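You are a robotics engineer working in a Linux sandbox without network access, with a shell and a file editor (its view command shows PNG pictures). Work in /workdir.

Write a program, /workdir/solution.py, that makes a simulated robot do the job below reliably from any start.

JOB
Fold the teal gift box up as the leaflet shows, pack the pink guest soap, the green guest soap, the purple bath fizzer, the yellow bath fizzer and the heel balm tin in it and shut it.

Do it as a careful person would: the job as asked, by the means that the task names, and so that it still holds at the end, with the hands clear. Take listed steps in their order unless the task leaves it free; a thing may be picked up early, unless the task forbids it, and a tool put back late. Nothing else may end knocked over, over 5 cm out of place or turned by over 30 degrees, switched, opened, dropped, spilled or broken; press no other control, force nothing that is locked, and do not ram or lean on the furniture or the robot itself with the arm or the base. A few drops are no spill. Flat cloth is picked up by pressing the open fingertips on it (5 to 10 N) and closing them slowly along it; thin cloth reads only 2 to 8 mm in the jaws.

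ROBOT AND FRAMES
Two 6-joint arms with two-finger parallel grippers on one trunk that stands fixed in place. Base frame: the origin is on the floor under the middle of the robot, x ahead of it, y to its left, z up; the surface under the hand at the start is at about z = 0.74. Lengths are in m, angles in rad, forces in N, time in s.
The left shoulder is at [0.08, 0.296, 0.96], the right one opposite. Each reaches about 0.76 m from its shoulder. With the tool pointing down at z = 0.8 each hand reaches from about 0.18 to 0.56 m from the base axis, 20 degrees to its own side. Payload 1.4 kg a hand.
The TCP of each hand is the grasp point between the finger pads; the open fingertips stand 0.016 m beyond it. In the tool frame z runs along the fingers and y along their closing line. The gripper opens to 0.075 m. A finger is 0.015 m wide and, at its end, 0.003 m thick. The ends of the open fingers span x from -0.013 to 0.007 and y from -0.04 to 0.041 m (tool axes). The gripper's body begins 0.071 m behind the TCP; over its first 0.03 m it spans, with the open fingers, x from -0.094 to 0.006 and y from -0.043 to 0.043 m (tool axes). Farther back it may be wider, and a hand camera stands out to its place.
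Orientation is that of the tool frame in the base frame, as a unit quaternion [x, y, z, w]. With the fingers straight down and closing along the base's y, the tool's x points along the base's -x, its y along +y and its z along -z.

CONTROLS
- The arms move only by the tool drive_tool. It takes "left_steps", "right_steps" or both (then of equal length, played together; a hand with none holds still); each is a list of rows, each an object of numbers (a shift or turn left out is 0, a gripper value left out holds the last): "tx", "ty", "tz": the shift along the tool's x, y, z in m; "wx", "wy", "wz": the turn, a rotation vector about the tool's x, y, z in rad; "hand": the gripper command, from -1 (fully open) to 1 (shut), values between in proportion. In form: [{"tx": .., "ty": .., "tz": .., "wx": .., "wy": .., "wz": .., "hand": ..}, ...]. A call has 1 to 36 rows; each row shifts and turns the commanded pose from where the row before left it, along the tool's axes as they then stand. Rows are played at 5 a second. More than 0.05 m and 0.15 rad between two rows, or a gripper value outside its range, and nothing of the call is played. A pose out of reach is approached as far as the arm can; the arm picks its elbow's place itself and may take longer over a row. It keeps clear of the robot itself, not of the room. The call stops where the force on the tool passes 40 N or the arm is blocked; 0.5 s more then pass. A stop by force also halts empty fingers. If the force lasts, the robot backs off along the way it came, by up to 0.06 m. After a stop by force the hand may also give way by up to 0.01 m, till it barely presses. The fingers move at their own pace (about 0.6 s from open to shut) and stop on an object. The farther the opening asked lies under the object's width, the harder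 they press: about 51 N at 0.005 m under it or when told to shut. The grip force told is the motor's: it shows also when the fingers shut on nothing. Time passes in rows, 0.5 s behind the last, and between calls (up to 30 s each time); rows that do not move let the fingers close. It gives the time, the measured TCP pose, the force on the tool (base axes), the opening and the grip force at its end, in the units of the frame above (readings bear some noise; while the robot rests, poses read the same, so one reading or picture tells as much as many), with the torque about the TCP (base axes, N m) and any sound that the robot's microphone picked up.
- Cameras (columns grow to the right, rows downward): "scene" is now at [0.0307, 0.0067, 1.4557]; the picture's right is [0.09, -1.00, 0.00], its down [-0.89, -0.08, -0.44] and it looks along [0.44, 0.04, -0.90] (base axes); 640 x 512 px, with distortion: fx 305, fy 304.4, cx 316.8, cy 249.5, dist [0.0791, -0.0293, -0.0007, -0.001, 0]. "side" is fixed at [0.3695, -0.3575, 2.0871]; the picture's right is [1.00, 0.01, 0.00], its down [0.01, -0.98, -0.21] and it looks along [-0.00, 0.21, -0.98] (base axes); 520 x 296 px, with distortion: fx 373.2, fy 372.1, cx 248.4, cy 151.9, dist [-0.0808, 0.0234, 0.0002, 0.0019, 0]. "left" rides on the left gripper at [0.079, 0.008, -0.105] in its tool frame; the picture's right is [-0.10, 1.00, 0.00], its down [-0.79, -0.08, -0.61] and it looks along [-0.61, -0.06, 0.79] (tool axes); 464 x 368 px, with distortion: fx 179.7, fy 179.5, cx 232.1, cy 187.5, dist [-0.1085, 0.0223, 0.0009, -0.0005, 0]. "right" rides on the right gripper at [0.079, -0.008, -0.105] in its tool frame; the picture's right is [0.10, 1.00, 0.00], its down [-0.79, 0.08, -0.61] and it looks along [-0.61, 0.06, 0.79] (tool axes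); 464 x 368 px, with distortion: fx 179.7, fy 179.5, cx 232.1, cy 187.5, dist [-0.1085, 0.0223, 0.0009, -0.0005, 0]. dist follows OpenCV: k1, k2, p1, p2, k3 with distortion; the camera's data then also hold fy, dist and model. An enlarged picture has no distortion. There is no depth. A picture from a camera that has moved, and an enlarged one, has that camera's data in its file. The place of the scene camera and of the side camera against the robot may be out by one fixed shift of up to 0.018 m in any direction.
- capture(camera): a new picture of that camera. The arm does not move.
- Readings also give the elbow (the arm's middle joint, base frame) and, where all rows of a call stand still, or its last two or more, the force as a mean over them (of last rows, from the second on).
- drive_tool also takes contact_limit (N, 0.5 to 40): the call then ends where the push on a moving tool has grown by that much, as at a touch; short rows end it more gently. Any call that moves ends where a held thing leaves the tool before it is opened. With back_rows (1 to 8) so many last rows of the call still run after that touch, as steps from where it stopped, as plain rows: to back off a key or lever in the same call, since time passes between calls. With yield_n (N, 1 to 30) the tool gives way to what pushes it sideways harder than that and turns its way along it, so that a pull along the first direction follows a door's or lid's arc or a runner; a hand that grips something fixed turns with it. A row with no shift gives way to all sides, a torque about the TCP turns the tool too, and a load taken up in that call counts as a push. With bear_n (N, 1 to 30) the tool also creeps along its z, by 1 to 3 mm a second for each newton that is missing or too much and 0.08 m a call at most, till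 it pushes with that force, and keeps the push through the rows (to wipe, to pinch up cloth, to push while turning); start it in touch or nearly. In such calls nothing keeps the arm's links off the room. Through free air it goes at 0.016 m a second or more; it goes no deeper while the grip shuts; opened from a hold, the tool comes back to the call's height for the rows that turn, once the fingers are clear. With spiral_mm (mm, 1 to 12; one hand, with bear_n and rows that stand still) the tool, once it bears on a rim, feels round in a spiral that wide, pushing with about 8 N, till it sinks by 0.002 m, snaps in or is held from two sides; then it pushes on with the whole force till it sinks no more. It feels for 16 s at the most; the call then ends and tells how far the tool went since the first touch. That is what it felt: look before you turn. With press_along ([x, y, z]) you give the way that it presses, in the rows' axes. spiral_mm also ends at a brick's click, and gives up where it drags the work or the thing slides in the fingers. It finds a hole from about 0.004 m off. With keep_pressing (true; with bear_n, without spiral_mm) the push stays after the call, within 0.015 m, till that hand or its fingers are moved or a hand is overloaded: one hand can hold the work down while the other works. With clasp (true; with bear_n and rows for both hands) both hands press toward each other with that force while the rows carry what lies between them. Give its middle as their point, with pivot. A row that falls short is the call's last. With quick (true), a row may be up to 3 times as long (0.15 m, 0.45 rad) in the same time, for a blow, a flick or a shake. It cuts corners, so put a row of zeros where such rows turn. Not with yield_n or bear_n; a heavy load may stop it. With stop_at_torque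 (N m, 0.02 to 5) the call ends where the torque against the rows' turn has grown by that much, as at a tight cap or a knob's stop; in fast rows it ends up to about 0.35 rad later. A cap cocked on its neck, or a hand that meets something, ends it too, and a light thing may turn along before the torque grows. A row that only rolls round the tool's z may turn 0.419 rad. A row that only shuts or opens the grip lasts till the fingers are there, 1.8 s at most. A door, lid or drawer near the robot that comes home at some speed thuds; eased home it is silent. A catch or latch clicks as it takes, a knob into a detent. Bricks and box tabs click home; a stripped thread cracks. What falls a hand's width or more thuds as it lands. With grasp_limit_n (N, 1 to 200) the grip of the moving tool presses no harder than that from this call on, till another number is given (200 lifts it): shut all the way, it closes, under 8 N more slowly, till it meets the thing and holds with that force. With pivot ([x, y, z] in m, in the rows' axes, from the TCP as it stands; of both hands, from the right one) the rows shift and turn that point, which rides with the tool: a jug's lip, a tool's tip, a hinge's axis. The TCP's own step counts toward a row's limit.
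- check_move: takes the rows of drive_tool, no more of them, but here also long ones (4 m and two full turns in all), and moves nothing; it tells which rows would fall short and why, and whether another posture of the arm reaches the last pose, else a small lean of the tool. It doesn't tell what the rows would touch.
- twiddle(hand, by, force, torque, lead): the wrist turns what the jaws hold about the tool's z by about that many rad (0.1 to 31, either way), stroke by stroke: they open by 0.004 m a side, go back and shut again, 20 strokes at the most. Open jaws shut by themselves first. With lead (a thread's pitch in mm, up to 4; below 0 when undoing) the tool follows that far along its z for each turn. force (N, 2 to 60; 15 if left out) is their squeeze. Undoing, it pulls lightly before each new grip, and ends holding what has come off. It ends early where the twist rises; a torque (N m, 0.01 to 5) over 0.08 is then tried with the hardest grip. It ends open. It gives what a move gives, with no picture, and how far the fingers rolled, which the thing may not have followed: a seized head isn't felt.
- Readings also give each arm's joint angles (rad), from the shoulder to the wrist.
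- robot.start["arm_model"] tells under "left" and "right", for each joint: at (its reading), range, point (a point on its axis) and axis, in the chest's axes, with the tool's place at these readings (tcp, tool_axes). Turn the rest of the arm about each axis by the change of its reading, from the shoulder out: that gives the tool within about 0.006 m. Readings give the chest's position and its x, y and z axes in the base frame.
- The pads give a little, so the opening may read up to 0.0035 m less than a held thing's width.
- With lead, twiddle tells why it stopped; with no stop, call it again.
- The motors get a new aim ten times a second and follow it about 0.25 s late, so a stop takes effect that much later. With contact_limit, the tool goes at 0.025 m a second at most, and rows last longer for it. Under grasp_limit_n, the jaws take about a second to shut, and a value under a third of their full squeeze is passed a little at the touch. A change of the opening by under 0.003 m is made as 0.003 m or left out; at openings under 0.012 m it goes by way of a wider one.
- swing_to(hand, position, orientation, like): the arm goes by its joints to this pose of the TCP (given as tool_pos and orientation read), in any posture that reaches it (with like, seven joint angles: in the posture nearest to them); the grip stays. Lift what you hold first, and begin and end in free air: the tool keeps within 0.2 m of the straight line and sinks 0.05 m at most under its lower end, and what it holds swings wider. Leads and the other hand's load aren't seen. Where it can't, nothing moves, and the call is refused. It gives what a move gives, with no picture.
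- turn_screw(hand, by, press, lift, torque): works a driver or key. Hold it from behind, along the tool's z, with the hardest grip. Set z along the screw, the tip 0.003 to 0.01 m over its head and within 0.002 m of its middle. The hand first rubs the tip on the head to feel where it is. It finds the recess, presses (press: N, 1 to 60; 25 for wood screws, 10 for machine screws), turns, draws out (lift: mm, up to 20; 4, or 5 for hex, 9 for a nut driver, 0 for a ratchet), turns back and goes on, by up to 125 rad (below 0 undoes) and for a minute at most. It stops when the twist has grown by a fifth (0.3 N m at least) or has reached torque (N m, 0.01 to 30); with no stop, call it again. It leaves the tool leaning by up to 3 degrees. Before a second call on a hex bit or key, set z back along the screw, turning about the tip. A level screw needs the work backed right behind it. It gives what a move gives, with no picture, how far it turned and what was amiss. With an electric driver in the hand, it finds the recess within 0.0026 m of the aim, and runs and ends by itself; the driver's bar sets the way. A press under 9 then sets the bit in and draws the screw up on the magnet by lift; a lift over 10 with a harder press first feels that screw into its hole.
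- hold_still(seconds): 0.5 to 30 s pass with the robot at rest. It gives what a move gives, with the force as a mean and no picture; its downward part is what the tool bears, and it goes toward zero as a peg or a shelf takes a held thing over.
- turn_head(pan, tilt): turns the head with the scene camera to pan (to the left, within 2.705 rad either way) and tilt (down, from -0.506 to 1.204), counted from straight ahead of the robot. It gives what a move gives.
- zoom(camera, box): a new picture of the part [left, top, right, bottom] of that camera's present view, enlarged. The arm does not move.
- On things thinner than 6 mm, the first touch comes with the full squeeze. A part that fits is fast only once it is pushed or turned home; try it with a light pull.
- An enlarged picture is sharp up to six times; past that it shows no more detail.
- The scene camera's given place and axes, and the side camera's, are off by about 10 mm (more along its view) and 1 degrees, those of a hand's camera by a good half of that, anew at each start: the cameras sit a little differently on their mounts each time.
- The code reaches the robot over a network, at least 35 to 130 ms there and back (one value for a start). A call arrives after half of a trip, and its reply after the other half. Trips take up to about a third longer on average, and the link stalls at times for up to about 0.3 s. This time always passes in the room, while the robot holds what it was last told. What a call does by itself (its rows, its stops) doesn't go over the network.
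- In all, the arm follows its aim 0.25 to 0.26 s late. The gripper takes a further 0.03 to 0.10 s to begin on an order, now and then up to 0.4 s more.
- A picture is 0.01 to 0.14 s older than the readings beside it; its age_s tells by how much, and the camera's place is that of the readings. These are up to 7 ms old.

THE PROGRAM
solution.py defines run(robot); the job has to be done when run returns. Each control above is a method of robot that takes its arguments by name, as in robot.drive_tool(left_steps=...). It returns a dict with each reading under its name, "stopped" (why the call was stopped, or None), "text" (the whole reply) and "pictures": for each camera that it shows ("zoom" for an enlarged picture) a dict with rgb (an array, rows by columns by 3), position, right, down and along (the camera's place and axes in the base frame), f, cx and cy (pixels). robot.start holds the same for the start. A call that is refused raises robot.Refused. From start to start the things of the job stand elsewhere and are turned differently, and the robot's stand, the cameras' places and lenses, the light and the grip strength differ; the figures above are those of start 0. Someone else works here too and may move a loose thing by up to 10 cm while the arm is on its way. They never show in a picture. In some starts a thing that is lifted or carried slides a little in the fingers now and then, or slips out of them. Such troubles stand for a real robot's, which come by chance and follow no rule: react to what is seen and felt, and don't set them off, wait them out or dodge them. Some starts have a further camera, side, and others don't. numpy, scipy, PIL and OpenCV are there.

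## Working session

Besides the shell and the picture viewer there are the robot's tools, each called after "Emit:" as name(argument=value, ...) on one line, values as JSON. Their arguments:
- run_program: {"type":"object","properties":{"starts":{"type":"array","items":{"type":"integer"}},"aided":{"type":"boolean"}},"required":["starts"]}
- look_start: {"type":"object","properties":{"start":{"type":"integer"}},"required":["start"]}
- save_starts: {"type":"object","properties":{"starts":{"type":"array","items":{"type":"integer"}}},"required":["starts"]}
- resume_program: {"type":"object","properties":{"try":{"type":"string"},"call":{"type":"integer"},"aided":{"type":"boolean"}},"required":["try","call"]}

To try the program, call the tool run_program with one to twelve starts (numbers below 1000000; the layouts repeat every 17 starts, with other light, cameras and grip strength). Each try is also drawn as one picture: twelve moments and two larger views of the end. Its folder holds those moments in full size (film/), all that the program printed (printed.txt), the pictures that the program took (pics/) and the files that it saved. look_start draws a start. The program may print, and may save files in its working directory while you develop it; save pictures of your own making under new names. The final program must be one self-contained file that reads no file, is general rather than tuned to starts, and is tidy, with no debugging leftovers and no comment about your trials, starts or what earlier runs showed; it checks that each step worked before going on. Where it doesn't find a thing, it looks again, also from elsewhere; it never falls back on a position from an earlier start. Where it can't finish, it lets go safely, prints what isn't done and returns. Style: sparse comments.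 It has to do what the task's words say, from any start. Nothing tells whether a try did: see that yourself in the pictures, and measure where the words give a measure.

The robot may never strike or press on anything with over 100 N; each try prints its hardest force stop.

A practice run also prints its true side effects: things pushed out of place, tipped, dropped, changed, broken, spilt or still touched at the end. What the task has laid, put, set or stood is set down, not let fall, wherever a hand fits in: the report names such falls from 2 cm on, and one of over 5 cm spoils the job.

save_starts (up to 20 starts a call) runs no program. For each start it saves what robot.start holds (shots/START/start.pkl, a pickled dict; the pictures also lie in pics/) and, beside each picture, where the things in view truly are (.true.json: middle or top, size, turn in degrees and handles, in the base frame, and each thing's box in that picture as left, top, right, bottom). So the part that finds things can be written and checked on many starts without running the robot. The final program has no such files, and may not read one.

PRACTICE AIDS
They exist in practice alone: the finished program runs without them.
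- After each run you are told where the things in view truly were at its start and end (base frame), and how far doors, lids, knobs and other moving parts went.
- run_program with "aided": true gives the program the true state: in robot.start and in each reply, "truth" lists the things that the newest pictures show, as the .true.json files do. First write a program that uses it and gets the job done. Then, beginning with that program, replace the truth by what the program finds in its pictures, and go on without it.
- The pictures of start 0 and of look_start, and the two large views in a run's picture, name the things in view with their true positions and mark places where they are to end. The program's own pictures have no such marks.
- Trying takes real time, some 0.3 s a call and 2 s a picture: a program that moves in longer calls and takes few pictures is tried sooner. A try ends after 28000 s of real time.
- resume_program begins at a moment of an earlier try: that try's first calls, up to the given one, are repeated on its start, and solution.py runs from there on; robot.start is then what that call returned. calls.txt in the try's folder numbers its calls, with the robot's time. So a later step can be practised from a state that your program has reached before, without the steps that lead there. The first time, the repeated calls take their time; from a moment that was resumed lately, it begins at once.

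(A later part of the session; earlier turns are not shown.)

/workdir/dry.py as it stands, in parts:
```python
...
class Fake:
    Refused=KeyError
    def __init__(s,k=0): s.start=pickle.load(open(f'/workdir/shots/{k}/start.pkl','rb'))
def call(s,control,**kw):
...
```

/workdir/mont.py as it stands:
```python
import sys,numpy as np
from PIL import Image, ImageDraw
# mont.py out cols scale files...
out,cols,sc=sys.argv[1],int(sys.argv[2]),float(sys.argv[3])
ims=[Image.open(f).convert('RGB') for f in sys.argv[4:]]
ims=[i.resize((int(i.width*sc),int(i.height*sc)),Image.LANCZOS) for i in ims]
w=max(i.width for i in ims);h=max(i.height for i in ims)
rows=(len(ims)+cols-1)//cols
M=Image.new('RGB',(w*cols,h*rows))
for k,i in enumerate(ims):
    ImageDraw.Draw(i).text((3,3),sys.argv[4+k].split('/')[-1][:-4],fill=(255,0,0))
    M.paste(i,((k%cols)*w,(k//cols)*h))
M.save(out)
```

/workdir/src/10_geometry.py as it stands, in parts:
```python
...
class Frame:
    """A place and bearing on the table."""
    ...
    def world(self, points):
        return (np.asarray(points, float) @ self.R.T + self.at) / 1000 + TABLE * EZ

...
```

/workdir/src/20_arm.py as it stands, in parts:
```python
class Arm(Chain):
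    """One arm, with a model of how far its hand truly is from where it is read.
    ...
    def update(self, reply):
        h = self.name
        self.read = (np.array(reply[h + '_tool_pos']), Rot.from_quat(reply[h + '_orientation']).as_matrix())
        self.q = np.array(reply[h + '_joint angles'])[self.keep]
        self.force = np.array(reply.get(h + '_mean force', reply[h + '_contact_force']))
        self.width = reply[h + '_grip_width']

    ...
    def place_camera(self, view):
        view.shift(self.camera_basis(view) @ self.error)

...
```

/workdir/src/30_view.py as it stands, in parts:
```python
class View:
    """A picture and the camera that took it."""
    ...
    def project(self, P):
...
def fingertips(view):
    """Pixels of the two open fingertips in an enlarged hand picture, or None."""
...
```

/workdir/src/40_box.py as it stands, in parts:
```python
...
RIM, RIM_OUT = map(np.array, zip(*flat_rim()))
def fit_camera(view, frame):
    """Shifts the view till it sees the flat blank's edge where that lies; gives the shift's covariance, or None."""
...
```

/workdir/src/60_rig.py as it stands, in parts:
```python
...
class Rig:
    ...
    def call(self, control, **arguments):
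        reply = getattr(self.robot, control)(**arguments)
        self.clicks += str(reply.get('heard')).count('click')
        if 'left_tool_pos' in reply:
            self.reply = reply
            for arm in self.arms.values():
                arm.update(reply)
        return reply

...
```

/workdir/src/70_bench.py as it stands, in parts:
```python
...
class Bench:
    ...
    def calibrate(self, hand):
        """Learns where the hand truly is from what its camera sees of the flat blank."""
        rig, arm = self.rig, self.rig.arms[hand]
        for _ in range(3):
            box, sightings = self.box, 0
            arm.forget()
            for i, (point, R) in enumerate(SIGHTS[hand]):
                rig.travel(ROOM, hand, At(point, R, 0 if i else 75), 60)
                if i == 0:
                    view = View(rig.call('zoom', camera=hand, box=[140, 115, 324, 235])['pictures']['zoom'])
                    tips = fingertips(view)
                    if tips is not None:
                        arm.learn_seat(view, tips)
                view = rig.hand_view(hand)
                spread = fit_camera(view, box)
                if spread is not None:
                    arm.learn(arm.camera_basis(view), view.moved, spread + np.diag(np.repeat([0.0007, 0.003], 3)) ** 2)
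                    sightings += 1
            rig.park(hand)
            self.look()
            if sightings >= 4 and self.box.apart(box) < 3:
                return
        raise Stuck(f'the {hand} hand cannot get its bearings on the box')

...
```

Emit:
run_program(starts=[1,3,5,8,9,12], aided=true)

```text
start 1: the program ran to its end; ended at 64 s after 42 calls; force stops 0; side effects: none; picture: runs/085_start1/film.png
truly, at the start (base frame, m): teal gift box middle [0.427, -0.32, 0.741], turned 178.0 degrees; pink guest soap middle [0.6, -0.019, 0.753], turned 95.0 degrees; teal gift box inside top [0.427, -0.322, 0.743], turned 178.0 degrees; green guest soap middle [0.516, 0.061, 0.753], turned 95.0 degrees; purple bath fizzer middle [0.598, 0.063, 0.753], turned 92.0 degrees; yellow bath fizzer middle [0.518, -0.021, 0.753], turned 92.0 degrees; heel balm tin middle [0.437, 0.017, 0.753], turned 92.0 degrees; teal gift box right side middle [0.31, -0.315, 0.741], turned to 0.0 degrees (shut 90.0, open 0.0); teal gift box right front ear middle [0.315, -0.208, 0.741], turned to -0.0 degrees (shut 90.0, open 0.0); teal gift box front wall middle [0.432, -0.213, 0.741], turned to -0.0 degrees (shut 90.0, open 0.0); teal gift box wall top middle [0.433, -0.184, 0.741], turned to -0.0 degrees (shut 90.0, open 0.0); teal gift box inner wall middle [0.434, -0.156, 0.741], turned to -0.0 degrees (shut 90.0, open 0.0); teal gift box right back ear middle [0.306, -0.422, 0.741], turned to 0.0 degrees (shut 90.0, open 0.0); teal gift box back wall middle [0.423, -0.427, 0.741], turned to -0.0 degrees (shut 90.0, open 0.0); teal gift box left side middle [0.544, -0.325, 0.741], turned to 0.0 degrees (shut 90.0, open 0.0); teal gift box left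 front ear middle [0.548, -0.218, 0.741], turned to -0.0 degrees (shut 90.0, open 0.0)
truly, at the end (base frame, m): teal gift box middle [0.427, -0.32, 0.741], turned 178.0 degrees; pink guest soap middle [0.6, -0.019, 0.753], turned 95.0 degrees; teal gift box inside top [0.427, -0.322, 0.743], turned 178.0 degrees; green guest soap middle [0.516, 0.061, 0.753], turned 95.0 degrees; purple bath fizzer middle [0.598, 0.063, 0.753], turned 92.0 degrees; yellow bath fizzer middle [0.518, -0.021, 0.753], turned 92.0 degrees; heel balm tin middle [0.437, 0.017, 0.753], turned 92.0 degrees; teal gift box right lid wing middle [0.312, -0.528, 0.741], turned to 0.0 degrees (shut 90.0, open 0.0); teal gift box lid flap middle [0.414, -0.627, 0.741], turned to 0.0 degrees (shut 90.0, open 0.0); teal gift box lid middle [0.418, -0.529, 0.741], turned to 0.0 degrees (shut 90.0, open 0.0); teal gift box right back ear middle [0.306, -0.422, 0.741], turned to 0.0 degrees (shut 90.0, open 0.0); teal gift box back wall middle [0.423, -0.427, 0.741], turned to -0.0 degrees (shut 90.0, open 0.0); teal gift box left lid wing middle [0.525, -0.537, 0.741], turned to 0.0 degrees (shut 90.0, open 0.0); teal gift box right side middle [0.31, -0.315, 0.741], turned to 0.0 degrees (shut 90.0, open 0.0); teal gift box left back ear middle [0.54, -0.432, 0.741], turned to 0.0 degrees (shut 90.0, open 0.0); teal gift box left side middle [0.544, -0.325, 0.741], turned to 0.0 degrees (shut 90.0, open 0.0)
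truly, parts that move: teal gift box right side turns from 90 (shut) to 0 (open) degrees: 0 at the start, 0 to 0 on the way, 0 at the end; teal gift box right front ear turns from 90 (shut) to 0 (open) degrees: -0 at the start, -0 to -0 on the way, -0 at the end; teal gift box front wall turns from 90 (shut) to 0 (open) degrees: -0 at the start, -0 to -0 on the way, -0 at the end; teal gift box wall top turns from 90 (shut) to 0 (open) degrees: -0 at the start, -0 to -0 on the way, -0 at the end; teal gift box inner wall turns from 90 (shut) to 0 (open) degrees: -0 at the start, -0 to -0 on the way, -0 at the end; teal gift box right back ear turns from 90 (shut) to 0 (open) degrees: 0 at the start, 0 to 0 on the way, 0 at the end; teal gift box back wall turns from 90 (shut) to 0 (open) degrees: -0 at the start, -0 to -0 on the way, -0 at the end; teal gift box left side turns from 90 (shut) to 0 (open) degrees: 0 at the start, 0 to 0 on the way, 0 at the end
[1@42 t64]

start 3: the program ran to its end; ended at 67 s after 42 calls; force stops 0; side effects: none; picture: runs/085_start3/film.png
truly, at the start (base frame, m): teal gift box middle [0.299, -0.21, 0.741], turned 177.0 degrees; pink guest soap middle [0.466, 0.097, 0.753], turned 99.0 degrees; teal gift box inside top [0.299, -0.212, 0.743], turned 177.0 degrees; green guest soap middle [0.376, 0.17, 0.753], turned 99.0 degrees; purple bath fizzer middle [0.458, 0.179, 0.753], turned 96.0 degrees; yellow bath fizzer middle [0.385, 0.089, 0.753], turned 96.0 degrees; heel balm tin middle [0.301, 0.12, 0.753], turned 96.0 degrees; teal gift box wall top middle [0.307, -0.074, 0.741], turned to -0.0 degrees (shut 90.0, open 0.0); teal gift box front wall middle [0.305, -0.103, 0.741], turned to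 -0.0 degrees (shut 90.0, open 0.0); teal gift box inner wall middle [0.309, -0.046, 0.741], turned to -0.0 degrees (shut 90.0, open 0.0); teal gift box right front ear middle [0.189, -0.096, 0.741], turned to -0.0 degrees (shut 90.0, open 0.0); soap tray middle [0.383, 0.129, 0.745], turned 96.0 degrees; teal gift box right side middle [0.182, -0.203, 0.741], turned to 0.0 degrees (shut 90.0, open 0.0); teal gift box left front ear middle [0.422, -0.11, 0.741], turned to -0.0 degrees (shut 90.0, open 0.0); teal gift box left side middle [0.416, -0.217, 0.741], turned to 0.0 degrees (shut 90.0, open 0.0); teal gift box back wall middle [0.293, -0.317, 0.741], turned to -0.0 degrees (shut 90.0, open 0.0)
truly, at the end (base frame, m): teal gift box middle [0.299, -0.21, 0.741], turned 177.0 degrees; pink guest soap middle [0.466, 0.097, 0.753], turned 99.0 degrees; teal gift box inside top [0.299, -0.212, 0.743], turned 177.0 degrees; green guest soap middle [0.376, 0.17, 0.753], turned 99.0 degrees; purple bath fizzer middle [0.458, 0.179, 0.753], turned 96.0 degrees; yellow bath fizzer middle [0.385, 0.089, 0.753], turned 96.0 degrees; heel balm tin middle [0.301, 0.12, 0.753], turned 96.0 degrees; teal gift box lid flap middle [0.281, -0.516, 0.741], turned to 0.0 degrees (shut 90.0, open 0.0); teal gift box lid middle [0.287, -0.419, 0.741], turned to 0.0 degrees (shut 90.0, open 0.0); teal gift box left lid wing middle [0.393, -0.429, 0.741], turned to 0.0 degrees (shut 90.0, open 0.0); teal gift box right lid wing middle [0.18, -0.416, 0.741], turned to 0.0 degrees (shut 90.0, open 0.0); teal gift box back wall middle [0.293, -0.317, 0.741], turned to -0.0 degrees (shut 90.0, open 0.0); teal gift box left back ear middle [0.41, -0.324, 0.741], turned to 0.0 degrees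 (shut 90.0, open 0.0); teal gift box right back ear middle [0.176, -0.31, 0.741], turned to 0.0 degrees (shut 90.0, open 0.0); soap tray middle [0.383, 0.129, 0.745], turned 96.0 degrees; yellow t-shirt middle [0.609, 0.349, 0.782], its own corners (two of the hem, then the upper outer ends) [[0.609, 0.423, 0.745], [0.623, 0.35, 0.745], [0.516, 0.296, 0.745], [0.694, 0.399, 0.745]], the middle of its top edge [0.6, 0.27, 0.751], 19% lying open
truly, parts that move: teal gift box wall top turns from 90 (shut) to 0 (open) degrees: -0 at the start, -0 to -0 on the way, -0 at the end; teal gift box front wall turns from 90 (shut) to 0 (open) degrees: -0 at the start, -0 to -0 on the way, -0 at the end; teal gift box inner wall turns from 90 (shut) to 0 (open) degrees: -0 at the start, -0 to -0 on the way, -0 at the end; teal gift box right front ear turns from 90 (shut) to 0 (open) degrees: -0 at the start, -0 to -0 on the way, -0 at the end; teal gift box right side turns from 90 (shut) to 0 (open) degrees: 0 at the start, 0 to 0 on the way, 0 at the end; teal gift box left front ear turns from 90 (shut) to 0 (open) degrees: -0 at the start, -0 to -0 on the way, -0 at the end; teal gift box left side turns from 90 (shut) to 0 (open) degrees: 0 at the start, 0 to 0 on the way, 0 at the end; teal gift box back wall turns from 90 (shut) to 0 (open) degrees: -0 at the start, -0 to -0 on the way, -0 at the end
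[1@42 t67]

start 5: the program ran to its end; ended at 66 s after 42 calls; force stops 0; side effects: none; picture: runs/085_start5/film.png
truly, at the start (base frame, m): teal gift box middle [0.441, -0.243, 0.741], turned 174.0 degrees; pink guest soap middle [0.451, 0.084, 0.753], turned -82.0 degrees; teal gift box inside top [0.441, -0.245, 0.743], turned 174.0 degrees; green guest soap middle [0.54, 0.009, 0.753], turned -82.0 degrees; purple bath fizzer middle [0.458, 0.002, 0.753], turned -85.0 degrees; yellow bath fizzer middle [0.532, 0.091, 0.753], turned -85.0 degrees; heel balm tin middle [0.616, 0.059, 0.753], turned -85.0 degrees; teal gift box right side middle [0.325, -0.231, 0.741], turned to 0.0 degrees (shut 90.0, open 0.0); teal gift box right back ear middle [0.314, -0.337, 0.741], turned to 0.0 degrees (shut 90.0, open 0.0); teal gift box right front ear middle [0.336, -0.124, 0.741], turned to -0.0 degrees (shut 90.0, open 0.0); teal gift box back wall middle [0.43, -0.35, 0.741], turned to -0.0 degrees (shut 90.0, open 0.0); teal gift box front wall middle [0.453, -0.136, 0.741], turned to -0.0 degrees (shut 90.0, open 0.0); teal gift box wall top middle [0.455, -0.108, 0.741], turned to -0.0 degrees (shut 90.0, open 0.0); teal gift box inner wall middle [0.458, -0.079, 0.741], turned to -0.0 degrees (shut 90.0, open 0.0); teal gift box left side middle [0.558, -0.255, 0.741], turned to 0.0 degrees (shut 90.0, open 0.0); soap tray middle [0.534, 0.051, 0.745], turned -85.0 degrees
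truly, at the end (base frame, m): teal gift box middle [0.441, -0.243, 0.741], turned 174.0 degrees; pink guest soap middle [0.451, 0.084, 0.753], turned -82.0 degrees; teal gift box inside top [0.441, -0.245, 0.743], turned 174.0 degrees; green guest soap middle [0.54, 0.009, 0.753], turned -82.0 degrees; purple bath fizzer middle [0.458, 0.002, 0.753], turned -85.0 degrees; yellow bath fizzer middle [0.532, 0.091, 0.753], turned -85.0 degrees; heel balm tin middle [0.616, 0.059, 0.753], turned -85.0 degrees; teal gift box lid flap middle [0.41, -0.548, 0.741], turned to 0.0 degrees (shut 90.0, open 0.0); teal gift box right lid wing middle [0.313, -0.443, 0.741], turned to 0.0 degrees (shut 90.0, open 0.0); teal gift box lid middle [0.42, -0.451, 0.741], turned to 0.0 degrees (shut 90.0, open 0.0); teal gift box right back ear middle [0.314, -0.337, 0.741], turned to 0.0 degrees (shut 90.0, open 0.0); teal gift box left lid wing middle [0.526, -0.465, 0.741], turned to 0.0 degrees (shut 90.0, open 0.0); teal gift box back wall middle [0.43, -0.35, 0.741], turned to -0.0 degrees (shut 90.0, open 0.0); teal gift box left back ear middle [0.547, -0.361, 0.741], turned to 0.0 degrees (shut 90.0, open 0.0); teal gift box right side middle [0.325, -0.231, 0.741], turned to 0.0 degrees (shut 90.0, open 0.0); teal gift box left side middle [0.558, -0.255, 0.741], turned to 0.0 degrees (shut 90.0, open 0.0)
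truly, parts that move: teal gift box right side turns from 90 (shut) to 0 (open) degrees: 0 at the start, 0 to 0 on the way, 0 at the end; teal gift box right back ear turns from 90 (shut) to 0 (open) degrees: 0 at the start, 0 to 0 on the way, 0 at the end; teal gift box right front ear turns from 90 (shut) to 0 (open) degrees: -0 at the start, -0 to -0 on the way, -0 at the end; teal gift box back wall turns from 90 (shut) to 0 (open) degrees: -0 at the start, -0 to -0 on the way, -0 at the end; teal gift box front wall turns from 90 (shut) to 0 (open) degrees: -0 at the start, -0 to -0 on the way, -0 at the end; teal gift box wall top turns from 90 (shut) to 0 (open) degrees: -0 at the start, -0 to -0 on the way, -0 at the end; teal gift box inner wall turns from 90 (shut) to 0 (open) degrees: -0 at the start, -0 to -0 on the way, -0 at the end; teal gift box left side turns from 90 (shut) to 0 (open) degrees: 0 at the start, 0 to 0 on the way, 0 at the end
[1@42 t66]

start 8: the program ran to its end; ended at 68 s after 42 calls; force stops 0; side effects: none; picture: runs/085_start8/film.png
truly, at the start (base frame, m): teal gift box middle [0.42, -0.257, 0.741], turned 175.0 degrees; pink guest soap middle [0.36, 0.07, 0.753], turned -87.0 degrees; teal gift box inside top [0.42, -0.259, 0.743], turned 175.0 degrees; green guest soap middle [0.442, -0.012, 0.753], turned -87.0 degrees; purple bath fizzer middle [0.36, -0.012, 0.753], turned -90.0 degrees; yellow bath fizzer middle [0.442, 0.07, 0.753], turned -90.0 degrees; heel balm tin middle [0.522, 0.03, 0.753], turned -90.0 degrees; soap tray middle [0.44, 0.03, 0.745], turned -90.0 degrees; teal gift box right side middle [0.304, -0.246, 0.741], turned to 0.0 degrees (shut 90.0, open 0.0); teal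 gift box right front ear middle [0.314, -0.139, 0.741], turned to -0.0 degrees (shut 90.0, open 0.0); teal gift box right back ear middle [0.294, -0.353, 0.741], turned to 0.0 degrees (shut 90.0, open 0.0); teal gift box inner wall middle [0.435, -0.093, 0.741], turned to -0.0 degrees (shut 90.0, open 0.0); teal gift box front wall middle [0.43, -0.15, 0.741], turned to -0.0 degrees (shut 90.0, open 0.0); teal gift box wall top middle [0.433, -0.121, 0.741], turned to -0.0 degrees (shut 90.0, open 0.0); teal gift box back wall middle [0.411, -0.364, 0.741], turned to -0.0 degrees (shut 90.0, open 0.0); teal gift box left side middle [0.537, -0.268, 0.741], turned to 0.0 degrees (shut 90.0, open 0.0)
truly, at the end (base frame, m): teal gift box middle [0.42, -0.257, 0.741], turned 175.0 degrees; pink guest soap middle [0.36, 0.07, 0.753], turned -87.0 degrees; teal gift box inside top [0.42, -0.259, 0.743], turned 175.0 degrees; green guest soap middle [0.442, -0.012, 0.753], turned -87.0 degrees; purple bath fizzer middle [0.36, -0.012, 0.753], turned -90.0 degrees; yellow bath fizzer middle [0.442, 0.07, 0.753], turned -90.0 degrees; heel balm tin middle [0.522, 0.03, 0.753], turned -90.0 degrees; teal gift box lid flap middle [0.393, -0.562, 0.741], turned to 0.0 degrees (shut 90.0, open 0.0); teal gift box right lid wing middle [0.295, -0.459, 0.741], turned to 0.0 degrees (shut 90.0, open 0.0); teal gift box lid middle [0.402, -0.465, 0.741], turned to 0.0 degrees (shut 90.0, open 0.0); teal gift box right back ear middle [0.294, -0.353, 0.741], turned to 0.0 degrees (shut 90.0, open 0.0); teal gift box left lid wing middle [0.508, -0.478, 0.741], turned to 0.0 degrees (shut 90.0, open 0.0); teal gift box back wall middle [0.411, -0.364, 0.741], turned to -0.0 degrees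 (shut 90.0, open 0.0); teal gift box left back ear middle [0.527, -0.374, 0.741], turned to 0.0 degrees (shut 90.0, open 0.0); teal gift box right side middle [0.304, -0.246, 0.741], turned to 0.0 degrees (shut 90.0, open 0.0); soap tray middle [0.44, 0.03, 0.745], turned -90.0 degrees
truly, parts that move: teal gift box right side turns from 90 (shut) to 0 (open) degrees: 0 at the start, 0 to 0 on the way, 0 at the end; teal gift box right front ear turns from 90 (shut) to 0 (open) degrees: -0 at the start, -0 to -0 on the way, -0 at the end; teal gift box right back ear turns from 90 (shut) to 0 (open) degrees: 0 at the start, 0 to 0 on the way, 0 at the end; teal gift box inner wall turns from 90 (shut) to 0 (open) degrees: -0 at the start, -0 to -0 on the way, -0 at the end; teal gift box front wall turns from 90 (shut) to 0 (open) degrees: -0 at the start, -0 to -0 on the way, -0 at the end; teal gift box wall top turns from 90 (shut) to 0 (open) degrees: -0 at the start, -0 to -0 on the way, -0 at the end; teal gift box back wall turns from 90 (shut) to 0 (open) degrees: -0 at the start, -0 to -0 on the way, -0 at the end; teal gift box left side turns from 90 (shut) to 0 (open) degrees: 0 at the start, 0 to 0 on the way, 0 at the end
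[1@42 t68]

start 9: the program ran to its end; ended at 66 s after 42 calls; force stops 0; side effects: none; picture: runs/085_start9/film.png
truly, at the start (base frame, m): teal gift box middle [0.463, -0.099, 0.741], turned -150.0 degrees; pink guest soap middle [0.41, 0.27, 0.753], turned -87.0 degrees; teal gift box inside top [0.464, -0.1, 0.743], turned -150.0 degrees; green guest soap middle [0.492, 0.188, 0.753], turned -87.0 degrees; purple bath fizzer middle [0.41, 0.188, 0.753], turned -90.0 degrees; yellow bath fizzer middle [0.492, 0.27, 0.753], turned -90.0 degrees; heel balm tin middle [0.572, 0.23, 0.753], turned -90.0 degrees; soap tray middle [0.49, 0.23, 0.745], turned -90.0 degrees; teal gift box right front ear middle [0.308, -0.064, 0.741], turned to -0.0 degrees (shut 90.0, open 0.0); teal gift box right side middle [0.361, -0.157, 0.741], turned to 0.0 degrees (shut 90.0, open 0.0); teal gift box wall top middle [0.395, 0.019, 0.741], turned to -0.0 degrees (shut 90.0, open 0.0); teal gift box inner wall middle [0.381, 0.044, 0.741], turned to -0.0 degrees (shut 90.0, open 0.0); teal gift box front wall middle [0.409, -0.006, 0.741], turned to -0.0 degrees (shut 90.0, open 0.0); teal gift box left front ear middle [0.511, 0.053, 0.741], turned to -0.0 degrees (shut 90.0, open 0.0); teal gift box right back ear middle [0.415, -0.25, 0.741], turned to 0.0 degrees (shut 90.0, open 0.0); teal gift box back wall middle [0.516, -0.192, 0.741], turned to -0.0 degrees (shut 90.0, open 0.0)
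truly, at the end (base frame, m): teal gift box middle [0.463, -0.099, 0.741], turned -150.0 degrees; pink guest soap middle [0.41, 0.27, 0.753], turned -87.0 degrees; teal gift box inside top [0.464, -0.1, 0.743], turned -150.0 degrees; green guest soap middle [0.492, 0.188, 0.753], turned -87.0 degrees; purple bath fizzer middle [0.41, 0.188, 0.753], turned -90.0 degrees; yellow bath fizzer middle [0.492, 0.27, 0.753], turned -90.0 degrees; heel balm tin middle [0.572, 0.23, 0.753], turned -90.0 degrees; soap tray middle [0.49, 0.23, 0.745], turned -90.0 degrees; teal gift box right lid wing middle [0.477, -0.336, 0.741], turned to 0.0 degrees (shut 90.0, open 0.0); teal gift box inner wall middle [0.381, 0.044, 0.741], turned to -0.0 degrees (shut 90.0, open 0.0); teal gift box right back ear middle [0.415, -0.25, 0.741], turned to 0.0 degrees (shut 90.0, open 0.0); teal gift box wall top middle [0.395, 0.019, 0.741], turned to -0.0 degrees (shut 90.0, open 0.0); teal gift box left front ear middle [0.511, 0.053, 0.741], turned to -0.0 degrees (shut 90.0, open 0.0); teal gift box front wall middle [0.409, -0.006, 0.741], turned to -0.0 degrees (shut 90.0, open 0.0); teal gift box lid flap middle [0.616, -0.364, 0.741], turned to 0.0 degrees (shut 90.0, open 0.0)
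truly, parts that move: teal gift box right front ear turns from 90 (shut) to 0 (open) degrees: -0 at the start, -0 to -0 on the way, -0 at the end; teal gift box right side turns from 90 (shut) to 0 (open) degrees: 0 at the start, 0 to 0 on the way, 0 at the end; teal gift box wall top turns from 90 (shut) to 0 (open) degrees: -0 at the start, -0 to -0 on the way, -0 at the end; teal gift box inner wall turns from 90 (shut) to 0 (open) degrees: -0 at the start, -0 to -0 on the way, -0 at the end; teal gift box front wall turns from 90 (shut) to 0 (open) degrees: -0 at the start, -0 to -0 on the way, -0 at the end; teal gift box left front ear turns from 90 (shut) to 0 (open) degrees: -0 at the start, -0 to -0 on the way, -0 at the end; teal gift box right back ear turns from 90 (shut) to 0 (open) degrees: 0 at the start, 0 to 0 on the way, 0 at the end; teal gift box back wall turns from 90 (shut) to 0 (open) degrees: -0 at the start, -0 to -0 on the way, -0 at the end
[1@42 t66]

start 12: the program ran to its end; ended at 65 s after 42 calls; force stops 0; side effects: none; picture: runs/085_start12/film.png
truly, at the start (base frame, m): teal gift box middle [0.471, -0.276, 0.741], turned 179.0 degrees; pink guest soap middle [0.41, 0.12, 0.753], turned -87.0 degrees; teal gift box inside top [0.471, -0.278, 0.743], turned 179.0 degrees; green guest soap middle [0.492, 0.038, 0.753], turned -87.0 degrees; purple bath fizzer middle [0.41, 0.038, 0.753], turned -90.0 degrees; yellow bath fizzer middle [0.492, 0.12, 0.753], turned -90.0 degrees; heel balm tin middle [0.572, 0.08, 0.753], turned -90.0 degrees; teal gift box right front ear middle [0.356, -0.167, 0.741], turned to -0.0 degrees (shut 90.0, open 0.0); teal gift box right side middle [0.354, -0.275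, 0.741], turned to 0.0 degrees (shut 90.0, open 0.0); teal gift box front wall middle [0.473, -0.169, 0.741], turned to -0.0 degrees (shut 90.0, open 0.0); teal gift box right back ear middle [0.352, -0.381, 0.741], turned to 0.0 degrees (shut 90.0, open 0.0); teal gift box wall top middle [0.473, -0.14, 0.741], turned to -0.0 degrees (shut 90.0, open 0.0); teal gift box inner wall middle [0.474, -0.112, 0.741], turned to -0.0 degrees (shut 90.0, open 0.0); teal gift box back wall middle [0.469, -0.384, 0.741], turned to -0.0 degrees (shut 90.0, open 0.0); teal gift box left front ear middle [0.59, -0.171, 0.741], turned to -0.0 degrees (shut 90.0, open 0.0); teal gift box left side middle [0.588, -0.278, 0.741], turned to 0.0 degrees (shut 90.0, open 0.0)
truly, at the end (base frame, m): teal gift box middle [0.471, -0.276, 0.741], turned 179.0 degrees; pink guest soap middle [0.41, 0.12, 0.753], turned -87.0 degrees; teal gift box inside top [0.471, -0.278, 0.743], turned 179.0 degrees; green guest soap middle [0.492, 0.038, 0.753], turned -87.0 degrees; purple bath fizzer middle [0.41, 0.038, 0.753], turned -90.0 degrees; yellow bath fizzer middle [0.492, 0.12, 0.753], turned -90.0 degrees; heel balm tin middle [0.572, 0.08, 0.753], turned -90.0 degrees; teal gift box right lid wing middle [0.361, -0.487, 0.741], turned to 0.0 degrees (shut 90.0, open 0.0); teal gift box right back ear middle [0.352, -0.381, 0.741], turned to 0.0 degrees (shut 90.0, open 0.0); teal gift box lid flap middle [0.466, -0.583, 0.741], turned to 0.0 degrees (shut 90.0, open 0.0); teal gift box lid middle [0.468, -0.486, 0.741], turned to 0.0 degrees (shut 90.0, open 0.0); teal gift box back wall middle [0.469, -0.384, 0.741], turned to -0.0 degrees (shut 90.0, open 0.0); teal gift box right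 side middle [0.354, -0.275, 0.741], turned to 0.0 degrees (shut 90.0, open 0.0); teal gift box left lid wing middle [0.575, -0.491, 0.741], turned to 0.0 degrees (shut 90.0, open 0.0); soap tray middle [0.49, 0.08, 0.745], turned -90.0 degrees; teal gift box left back ear middle [0.586, -0.385, 0.741], turned to 0.0 degrees (shut 90.0, open 0.0)
truly, parts that move: teal gift box right front ear turns from 90 (shut) to 0 (open) degrees: -0 at the start, -0 to -0 on the way, -0 at the end; teal gift box right side turns from 90 (shut) to 0 (open) degrees: 0 at the start, 0 to 0 on the way, 0 at the end; teal gift box front wall turns from 90 (shut) to 0 (open) degrees: -0 at the start, -0 to -0 on the way, -0 at the end; teal gift box right back ear turns from 90 (shut) to 0 (open) degrees: 0 at the start, 0 to 0 on the way, 0 at the end; teal gift box wall top turns from 90 (shut) to 0 (open) degrees: -0 at the start, -0 to -0 on the way, -0 at the end; teal gift box inner wall turns from 90 (shut) to 0 (open) degrees: -0 at the start, -0 to -0 on the way, -0 at the end; teal gift box back wall turns from 90 (shut) to 0 (open) degrees: -0 at the start, -0 to -0 on the way, -0 at the end; teal gift box left front ear turns from 90 (shut) to 0 (open) degrees: -0 at the start, -0 to -0 on the way, -0 at the end
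[1@42 t65]
```

```bash
cd /workdir; grep -h -E 'learn|fit' runs/085_start1/trace.txt | cut -c1-130; for k in 3 5 8 9 12; do grep -h ' fit' runs/085_start$k/trace.txt | tail -2; done; python - <<'E'
import re,numpy as np
np.set_printoptions(precision=1,suppress=True)
for k in(1,3,5,8,9,12):
    L=[[np.fromstring(a,sep=' ') for a in re.findall(r'\[(.*?)\]',l)] for l in open(f'/workdir/runs/085_start{k}/trace.txt') if 'learn' in l]
    P=np.array([l[1] for l in L if len(l[1])==6]); print(k,len(L),len(P),np.sqrt((P**2).mean(0)),abs(P).max(0))
E
python mont.py /tmp/m.png 3 0.8 $(for k in 1 3 5 8 9 12; do ls runs/085_start$k/pics/*zoom*.png | tail -1; done)
```

```text
   fit 433,-319,-2 moved[-6.9  2.3  0.8] err[0. 0. 0.] mis=0.014 d=0.3 
   learn [-9.6 15.8 -5.  13.6] [-0.   0.1  0.  -0.1]
   learn [ 2.3 -1.   4.9 -0.7 -3.3 -0.8] [-0.  -0.  -0.1 -0.  -0.  -0. ]
   learn [-2.9 -1.6 -1.5  0.2 -0.2  0.1] [-0.8 -0.6 -1.1  0.1 -0.2 -0. ]
   learn [-0.7  1.3 -0.9  0.1  0.1 -0.1] [-0.2  0.2 -0.2  0.   0.  -0.1]
   learn [-2.   2.3  0.1  0.4  0.3 -0.1] [-0.7  0.8 -0.2  0.1  0.1 -0. ]
   learn [ 1.4 -0.1  1.6 -0.  -0.2  0.1] [ 0.9  0.1  1.2 -0.  -0.1  0. ]
   fit 433,-319,-2 moved[0. 0. 0.] err[0. 0. 0.] mis=0.000 d=0.2 
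   learn [12.6  8.4 10.5  6.1] [ 0.   0.1  0.  -0.1]
   learn [18.3 -5.2 15.5 -1.8  3.6  2.8] [ 0.1  0.   0.1 -0.   0.   0. ]
   learn [-0.2  3.4 -9.5 -0.4  0.7 -0.2] [-0.3 -0.3 -1.6 -0.1 -0.1  0.1]
   learn [-1.9  2.1 -3.2  0.1  0.1  0.3] [-0.8  0.5 -0.4  0.1 -0.1  0.1]
   learn [ 1.8 -2.5 -1.4 -0.1 -0.2  0.1] [ 0.9 -1.1 -0.3 -0.   0.1  0.2]
   learn [-2.1  4.6 -1.9  0.1  0.5  0. ] [-0.6  1.  -0.3 -0.1  0.1  0. ]
   learn [-1.2  2.1 -1.2  0.1 -0.8 -0. ] [-0.7  1.6 -0.6 -0.1 -0.4 -0. ]
   learn [ 1.8 -2.4 -2.1 -0.1 -0.  -0.1] [ 1.1 -1.7 -1.4 -0.   0.  -0. ]
   learn [ 0.4  2.9  0.4 -0.1 -0.2  0.1] [ 0.3  1.9  0.4  0.  -0.2  0.1]
   fit 433,-319,-2 moved[0. 0. 0.] err[0. 0. 0.] mis=0.000 d=0.2 
   fit 323,-235,-3 moved[-0.1  0.2 -0. ] err[-0.1  0.2 -0. ] mis=0.000 d=0.3 
   fit 323,-235,-3 moved[0. 0. 0.] err[-0.1  0.2 -0. ] mis=0.000 d=0.3 
   fit 429,-270,-7 moved[-0.   0.1 -0. ] err[-0.   0.1 -0. ] mis=0.000 d=0.2 
   fit 429,-270,-7 moved[0. 0. 0.] err[-0.   0.1 -0. ] mis=0.000 d=0.2 
   fit 422,-253,-4 moved[0. 0. 0.] err[0. 0. 0.] mis=0.000 d=0.2 
   fit 422,-253,-4 moved[0. 0. 0.] err[0. 0. 0.] mis=0.000 d=0.2 
   fit 481,-105,29 moved[0.1 0.1 0. ] err[-0.   0.1  0. ] mis=0.000 d=0.2 
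   fit 481,-105,29 moved[-0.1 -0.1 -0. ] err[-0.1  0.  -0. ] mis=0.000 d=0.2 
   fit 501,-291,0 moved[-0.   0.1  0. ] err[-0.   0.1  0. ] mis=0.000 d=0.2 
   fit 501,-291,0 moved[-0.  -0.2  0. ] err[-0.  -0.1  0. ] mis=0.000 d=0.2 
1 15 13 [0.7 1.  0.8 0.1 0.2 0.1] [1.1 1.9 1.6 0.1 0.4 0.2]
3 16 14 [0.8 1.  0.7 0.1 0.1 0.1] [1.9 2.9 1.8 0.2 0.3 0.3]
5 16 14 [0.6 1.  0.7 0.1 0.1 0.1] [1.1 2.3 1.7 0.3 0.3 0.2]
8 16 14 [2.4 5.7 2.3 0.4 0.4 0.2] [ 5.8 13.9  5.9  0.9  1.1  0.4]
9 16 14 [0.8 1.  0.9 0.1 0.1 0.1] [2.7 2.6 2.6 0.3 0.3 0.4]
12 16 14 [0.6 0.8 0.5 0.1 0.1 0.1] [1.4 1.7 1.  0.5 0.2 0.2]
```

View /tmp/m.png

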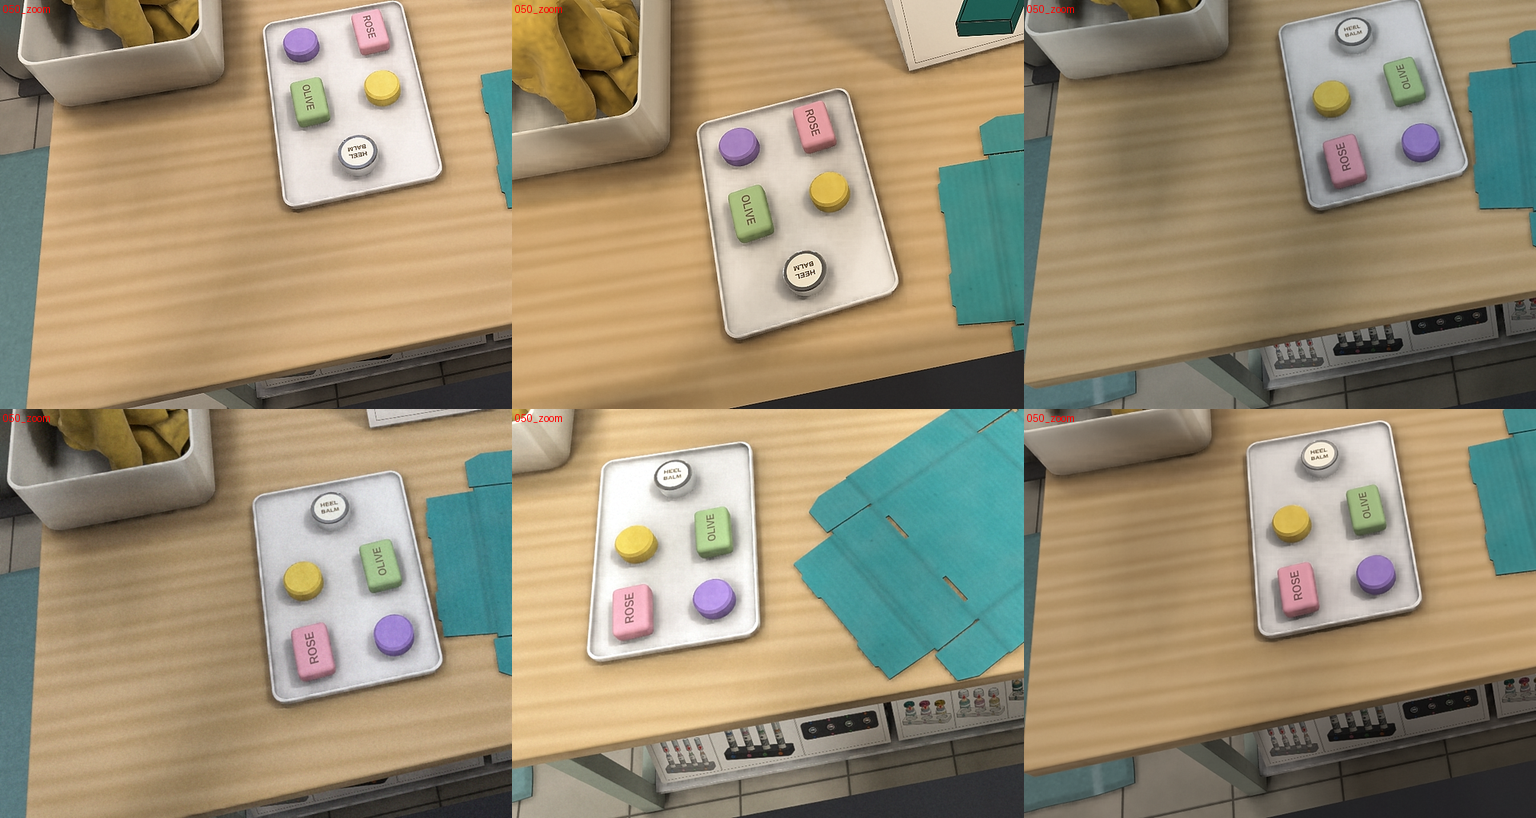

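```bash
cd /workdir && grep -h -E 'learn' runs/085_start8/trace.txt | cut -c1-130; cat > t7.py <<'E'
import pickle,sys,time,glob,json
exec(''.join(open(f).read() for f in sorted(glob.glob('src/[1-7]*.py'))))
np.set_printoptions(precision=1,suppress=True,linewidth=200)
k=int(sys.argv[1]); h=sys.argv[2]
L=pickle.load(open(f'runs/085_start{k}/log.pkl','rb')); st=pickle.load(open(f'shots/{k}/start.pkl','rb')); a=Arm(h,st); ims=[]
for e in L:
    if 'left_tool_pos' in e['r']: a.update(e['r'])
    if e['name']=='capture' and e['kw']['camera']==h:
        v=View(e['r']['pictures'][h]); a.error=e['err'][h]; a.place_camera(v); F=Frame(*e['box']); c=fit_camera(v,F)
        print(v.moved*np.repeat([1000,57.3],3),None if c is None else np.sqrt(np.diag(c))*np.repeat([1000,57.3],3))
        im=v.rgb[...,::-1].astype('u1').copy(); uv,ok=v.project(F.world(RIM))
        for u in uv[ok]: im[int(round(u[1])),int(round(u[0]))]=(0,0,255)
        ims.append(im)
cv2.imwrite('/tmp/m.png',np.vstack([np.hstack(ims[:3]),np.hstack(ims[3:6])]))
E
python t7.py 8 left
```

```text
   learn [-8.  -4.1 12.1 -5.8] [-0. -0.  0.  0.]
   learn [-8.   2.8  3.3 -2.2 -1.6  1.8] [-0.   0.  -0.1 -0.  -0.   0. ]
   learn [-1.1 -2.8  0.5  1.   0.4  0.3] [-0.5 -0.1  0.2  0.1  0.   0. ]
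   learn [-2.  -0.6 -2.2  0.  -0.1 -0.2] [-0.5 -0.1 -0.4  0.  -0.  -0.1]
   learn [-1.4  2.  -1.1  0.1  0.1 -0. ] [-0.4  0.9 -0.7  0.   0.   0. ]
   learn [-0.5 -2.  -0.5  0.2  0.1 -0.3] [-0.6 -1.  -0.4  0.  -0.  -0.1]
   learn [ 0.6 -1.5  1.   0.  -0.3 -0. ] [ 0.3 -1.   0.7  0.  -0.1 -0. ]
   learn [-58.5 -17.4  65.8 -29.5] [-0.1  0.3  0.1 -0.3]
   learn [-11.5   0.   26.7   1.8   0.3   0.4] [ 0.  -0.   0.1  0.   0.   0. ]
   learn [ -5.4 -15.2  -8.6   0.8  -0.5   0.9] [-2.4 -1.8 -2.9 -0.3 -0.2  0.2]
   learn [15.1 18.3 -0.4  0.8 -0.1  0.4] [ 1.7  2.7 -0.8  0.3  0.2 -0.1]
   learn [  4.4 -15.2 -10.7   0.   -2.7  -0.8] [-0.3 -5.1 -4.5  0.3 -1.1 -0.2]
   learn [ 5.3 16.  -5.1 -0.7  0.8 -0.4] [ 1.2  5.  -2.3 -0.3 -0.1 -0.4]
   learn [  5.2 -13.4  -1.4   1.   -0.5   0.1] [ 3.3 -9.6 -1.1  0.5 -0.4  0.2]
   learn [ 10.1 -13.6  -7.5   0.5  -1.7  -0.5] [  5.8 -10.3  -5.9   0.7  -0.9  -0.3]
   learn [ 8.6 17.9  2.2  1.   0.6  0.3] [ 5.2 13.9  1.6  0.9  0.3  0.3]
[-4.2 -2.6 -7.4 -1.6 -1.   1.9] [0.6 0.3 0.8 0.1 0.1 0. ]
[-8.7 -4.9 -9.2 -1.3 -0.2  2. ] [0.5 0.6 1.9 0.1 0.3 0.1]
[-4.1  2.2 -8.8 -1.3 -1.6  1.7] [0.3 0.2 0.5 0.1 0.1 0. ]
[-0.   2.3 -6.  -1.4 -1.4  1.8] [0.2 0.3 0.5 0.1 0.1 0.1]
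[-12.4  -4.5  -5.   -0.7  -0.6   1.5] [0.4 0.2 0.5 0.  0.1 0.1]
[-5.9 -0.3 -9.7 -1.5 -1.5  1.8] [0.4 0.4 0.8 0.1 0.1 0. ]
```

View /tmp/m.png

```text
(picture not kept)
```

```bash
cd /workdir && cat > t8.py <<'E'
import pickle,sys,time,glob,json
exec(''.join(open(f).read() for f in sorted(glob.glob('src/[1-7]*.py'))))
ims=[]
for d in sorted(glob.glob(f'runs/{sys.argv[1]}_start*'))[:6]:
    L=pickle.load(open(d+'/log.pkl','rb'))
    for e in L:
        if e['name']=='zoom' and e['kw']['camera']!='scene':
            v=View(e['r']['pictures']['zoom']); t=fingertips(v); im=v.rgb[...,::-1].astype('u1').copy()
            for u in (t if t is not None else []): cv2.circle(im,(int(u[0]),int(u[1])),6,(0,0,255),1)
            cv2.putText(im,d[9:]+e['kw']['camera'],(5,20),0,0.7,(0,0,255),2); ims.append(im)
cv2.imwrite('/tmp/m.png',cv2.resize(np.vstack([np.hstack(ims[i:i+4]) for i in(0,4,8)]),None,fx=.8,fy=.8))
E
python t8.py 085
```

```text
(no output)
```

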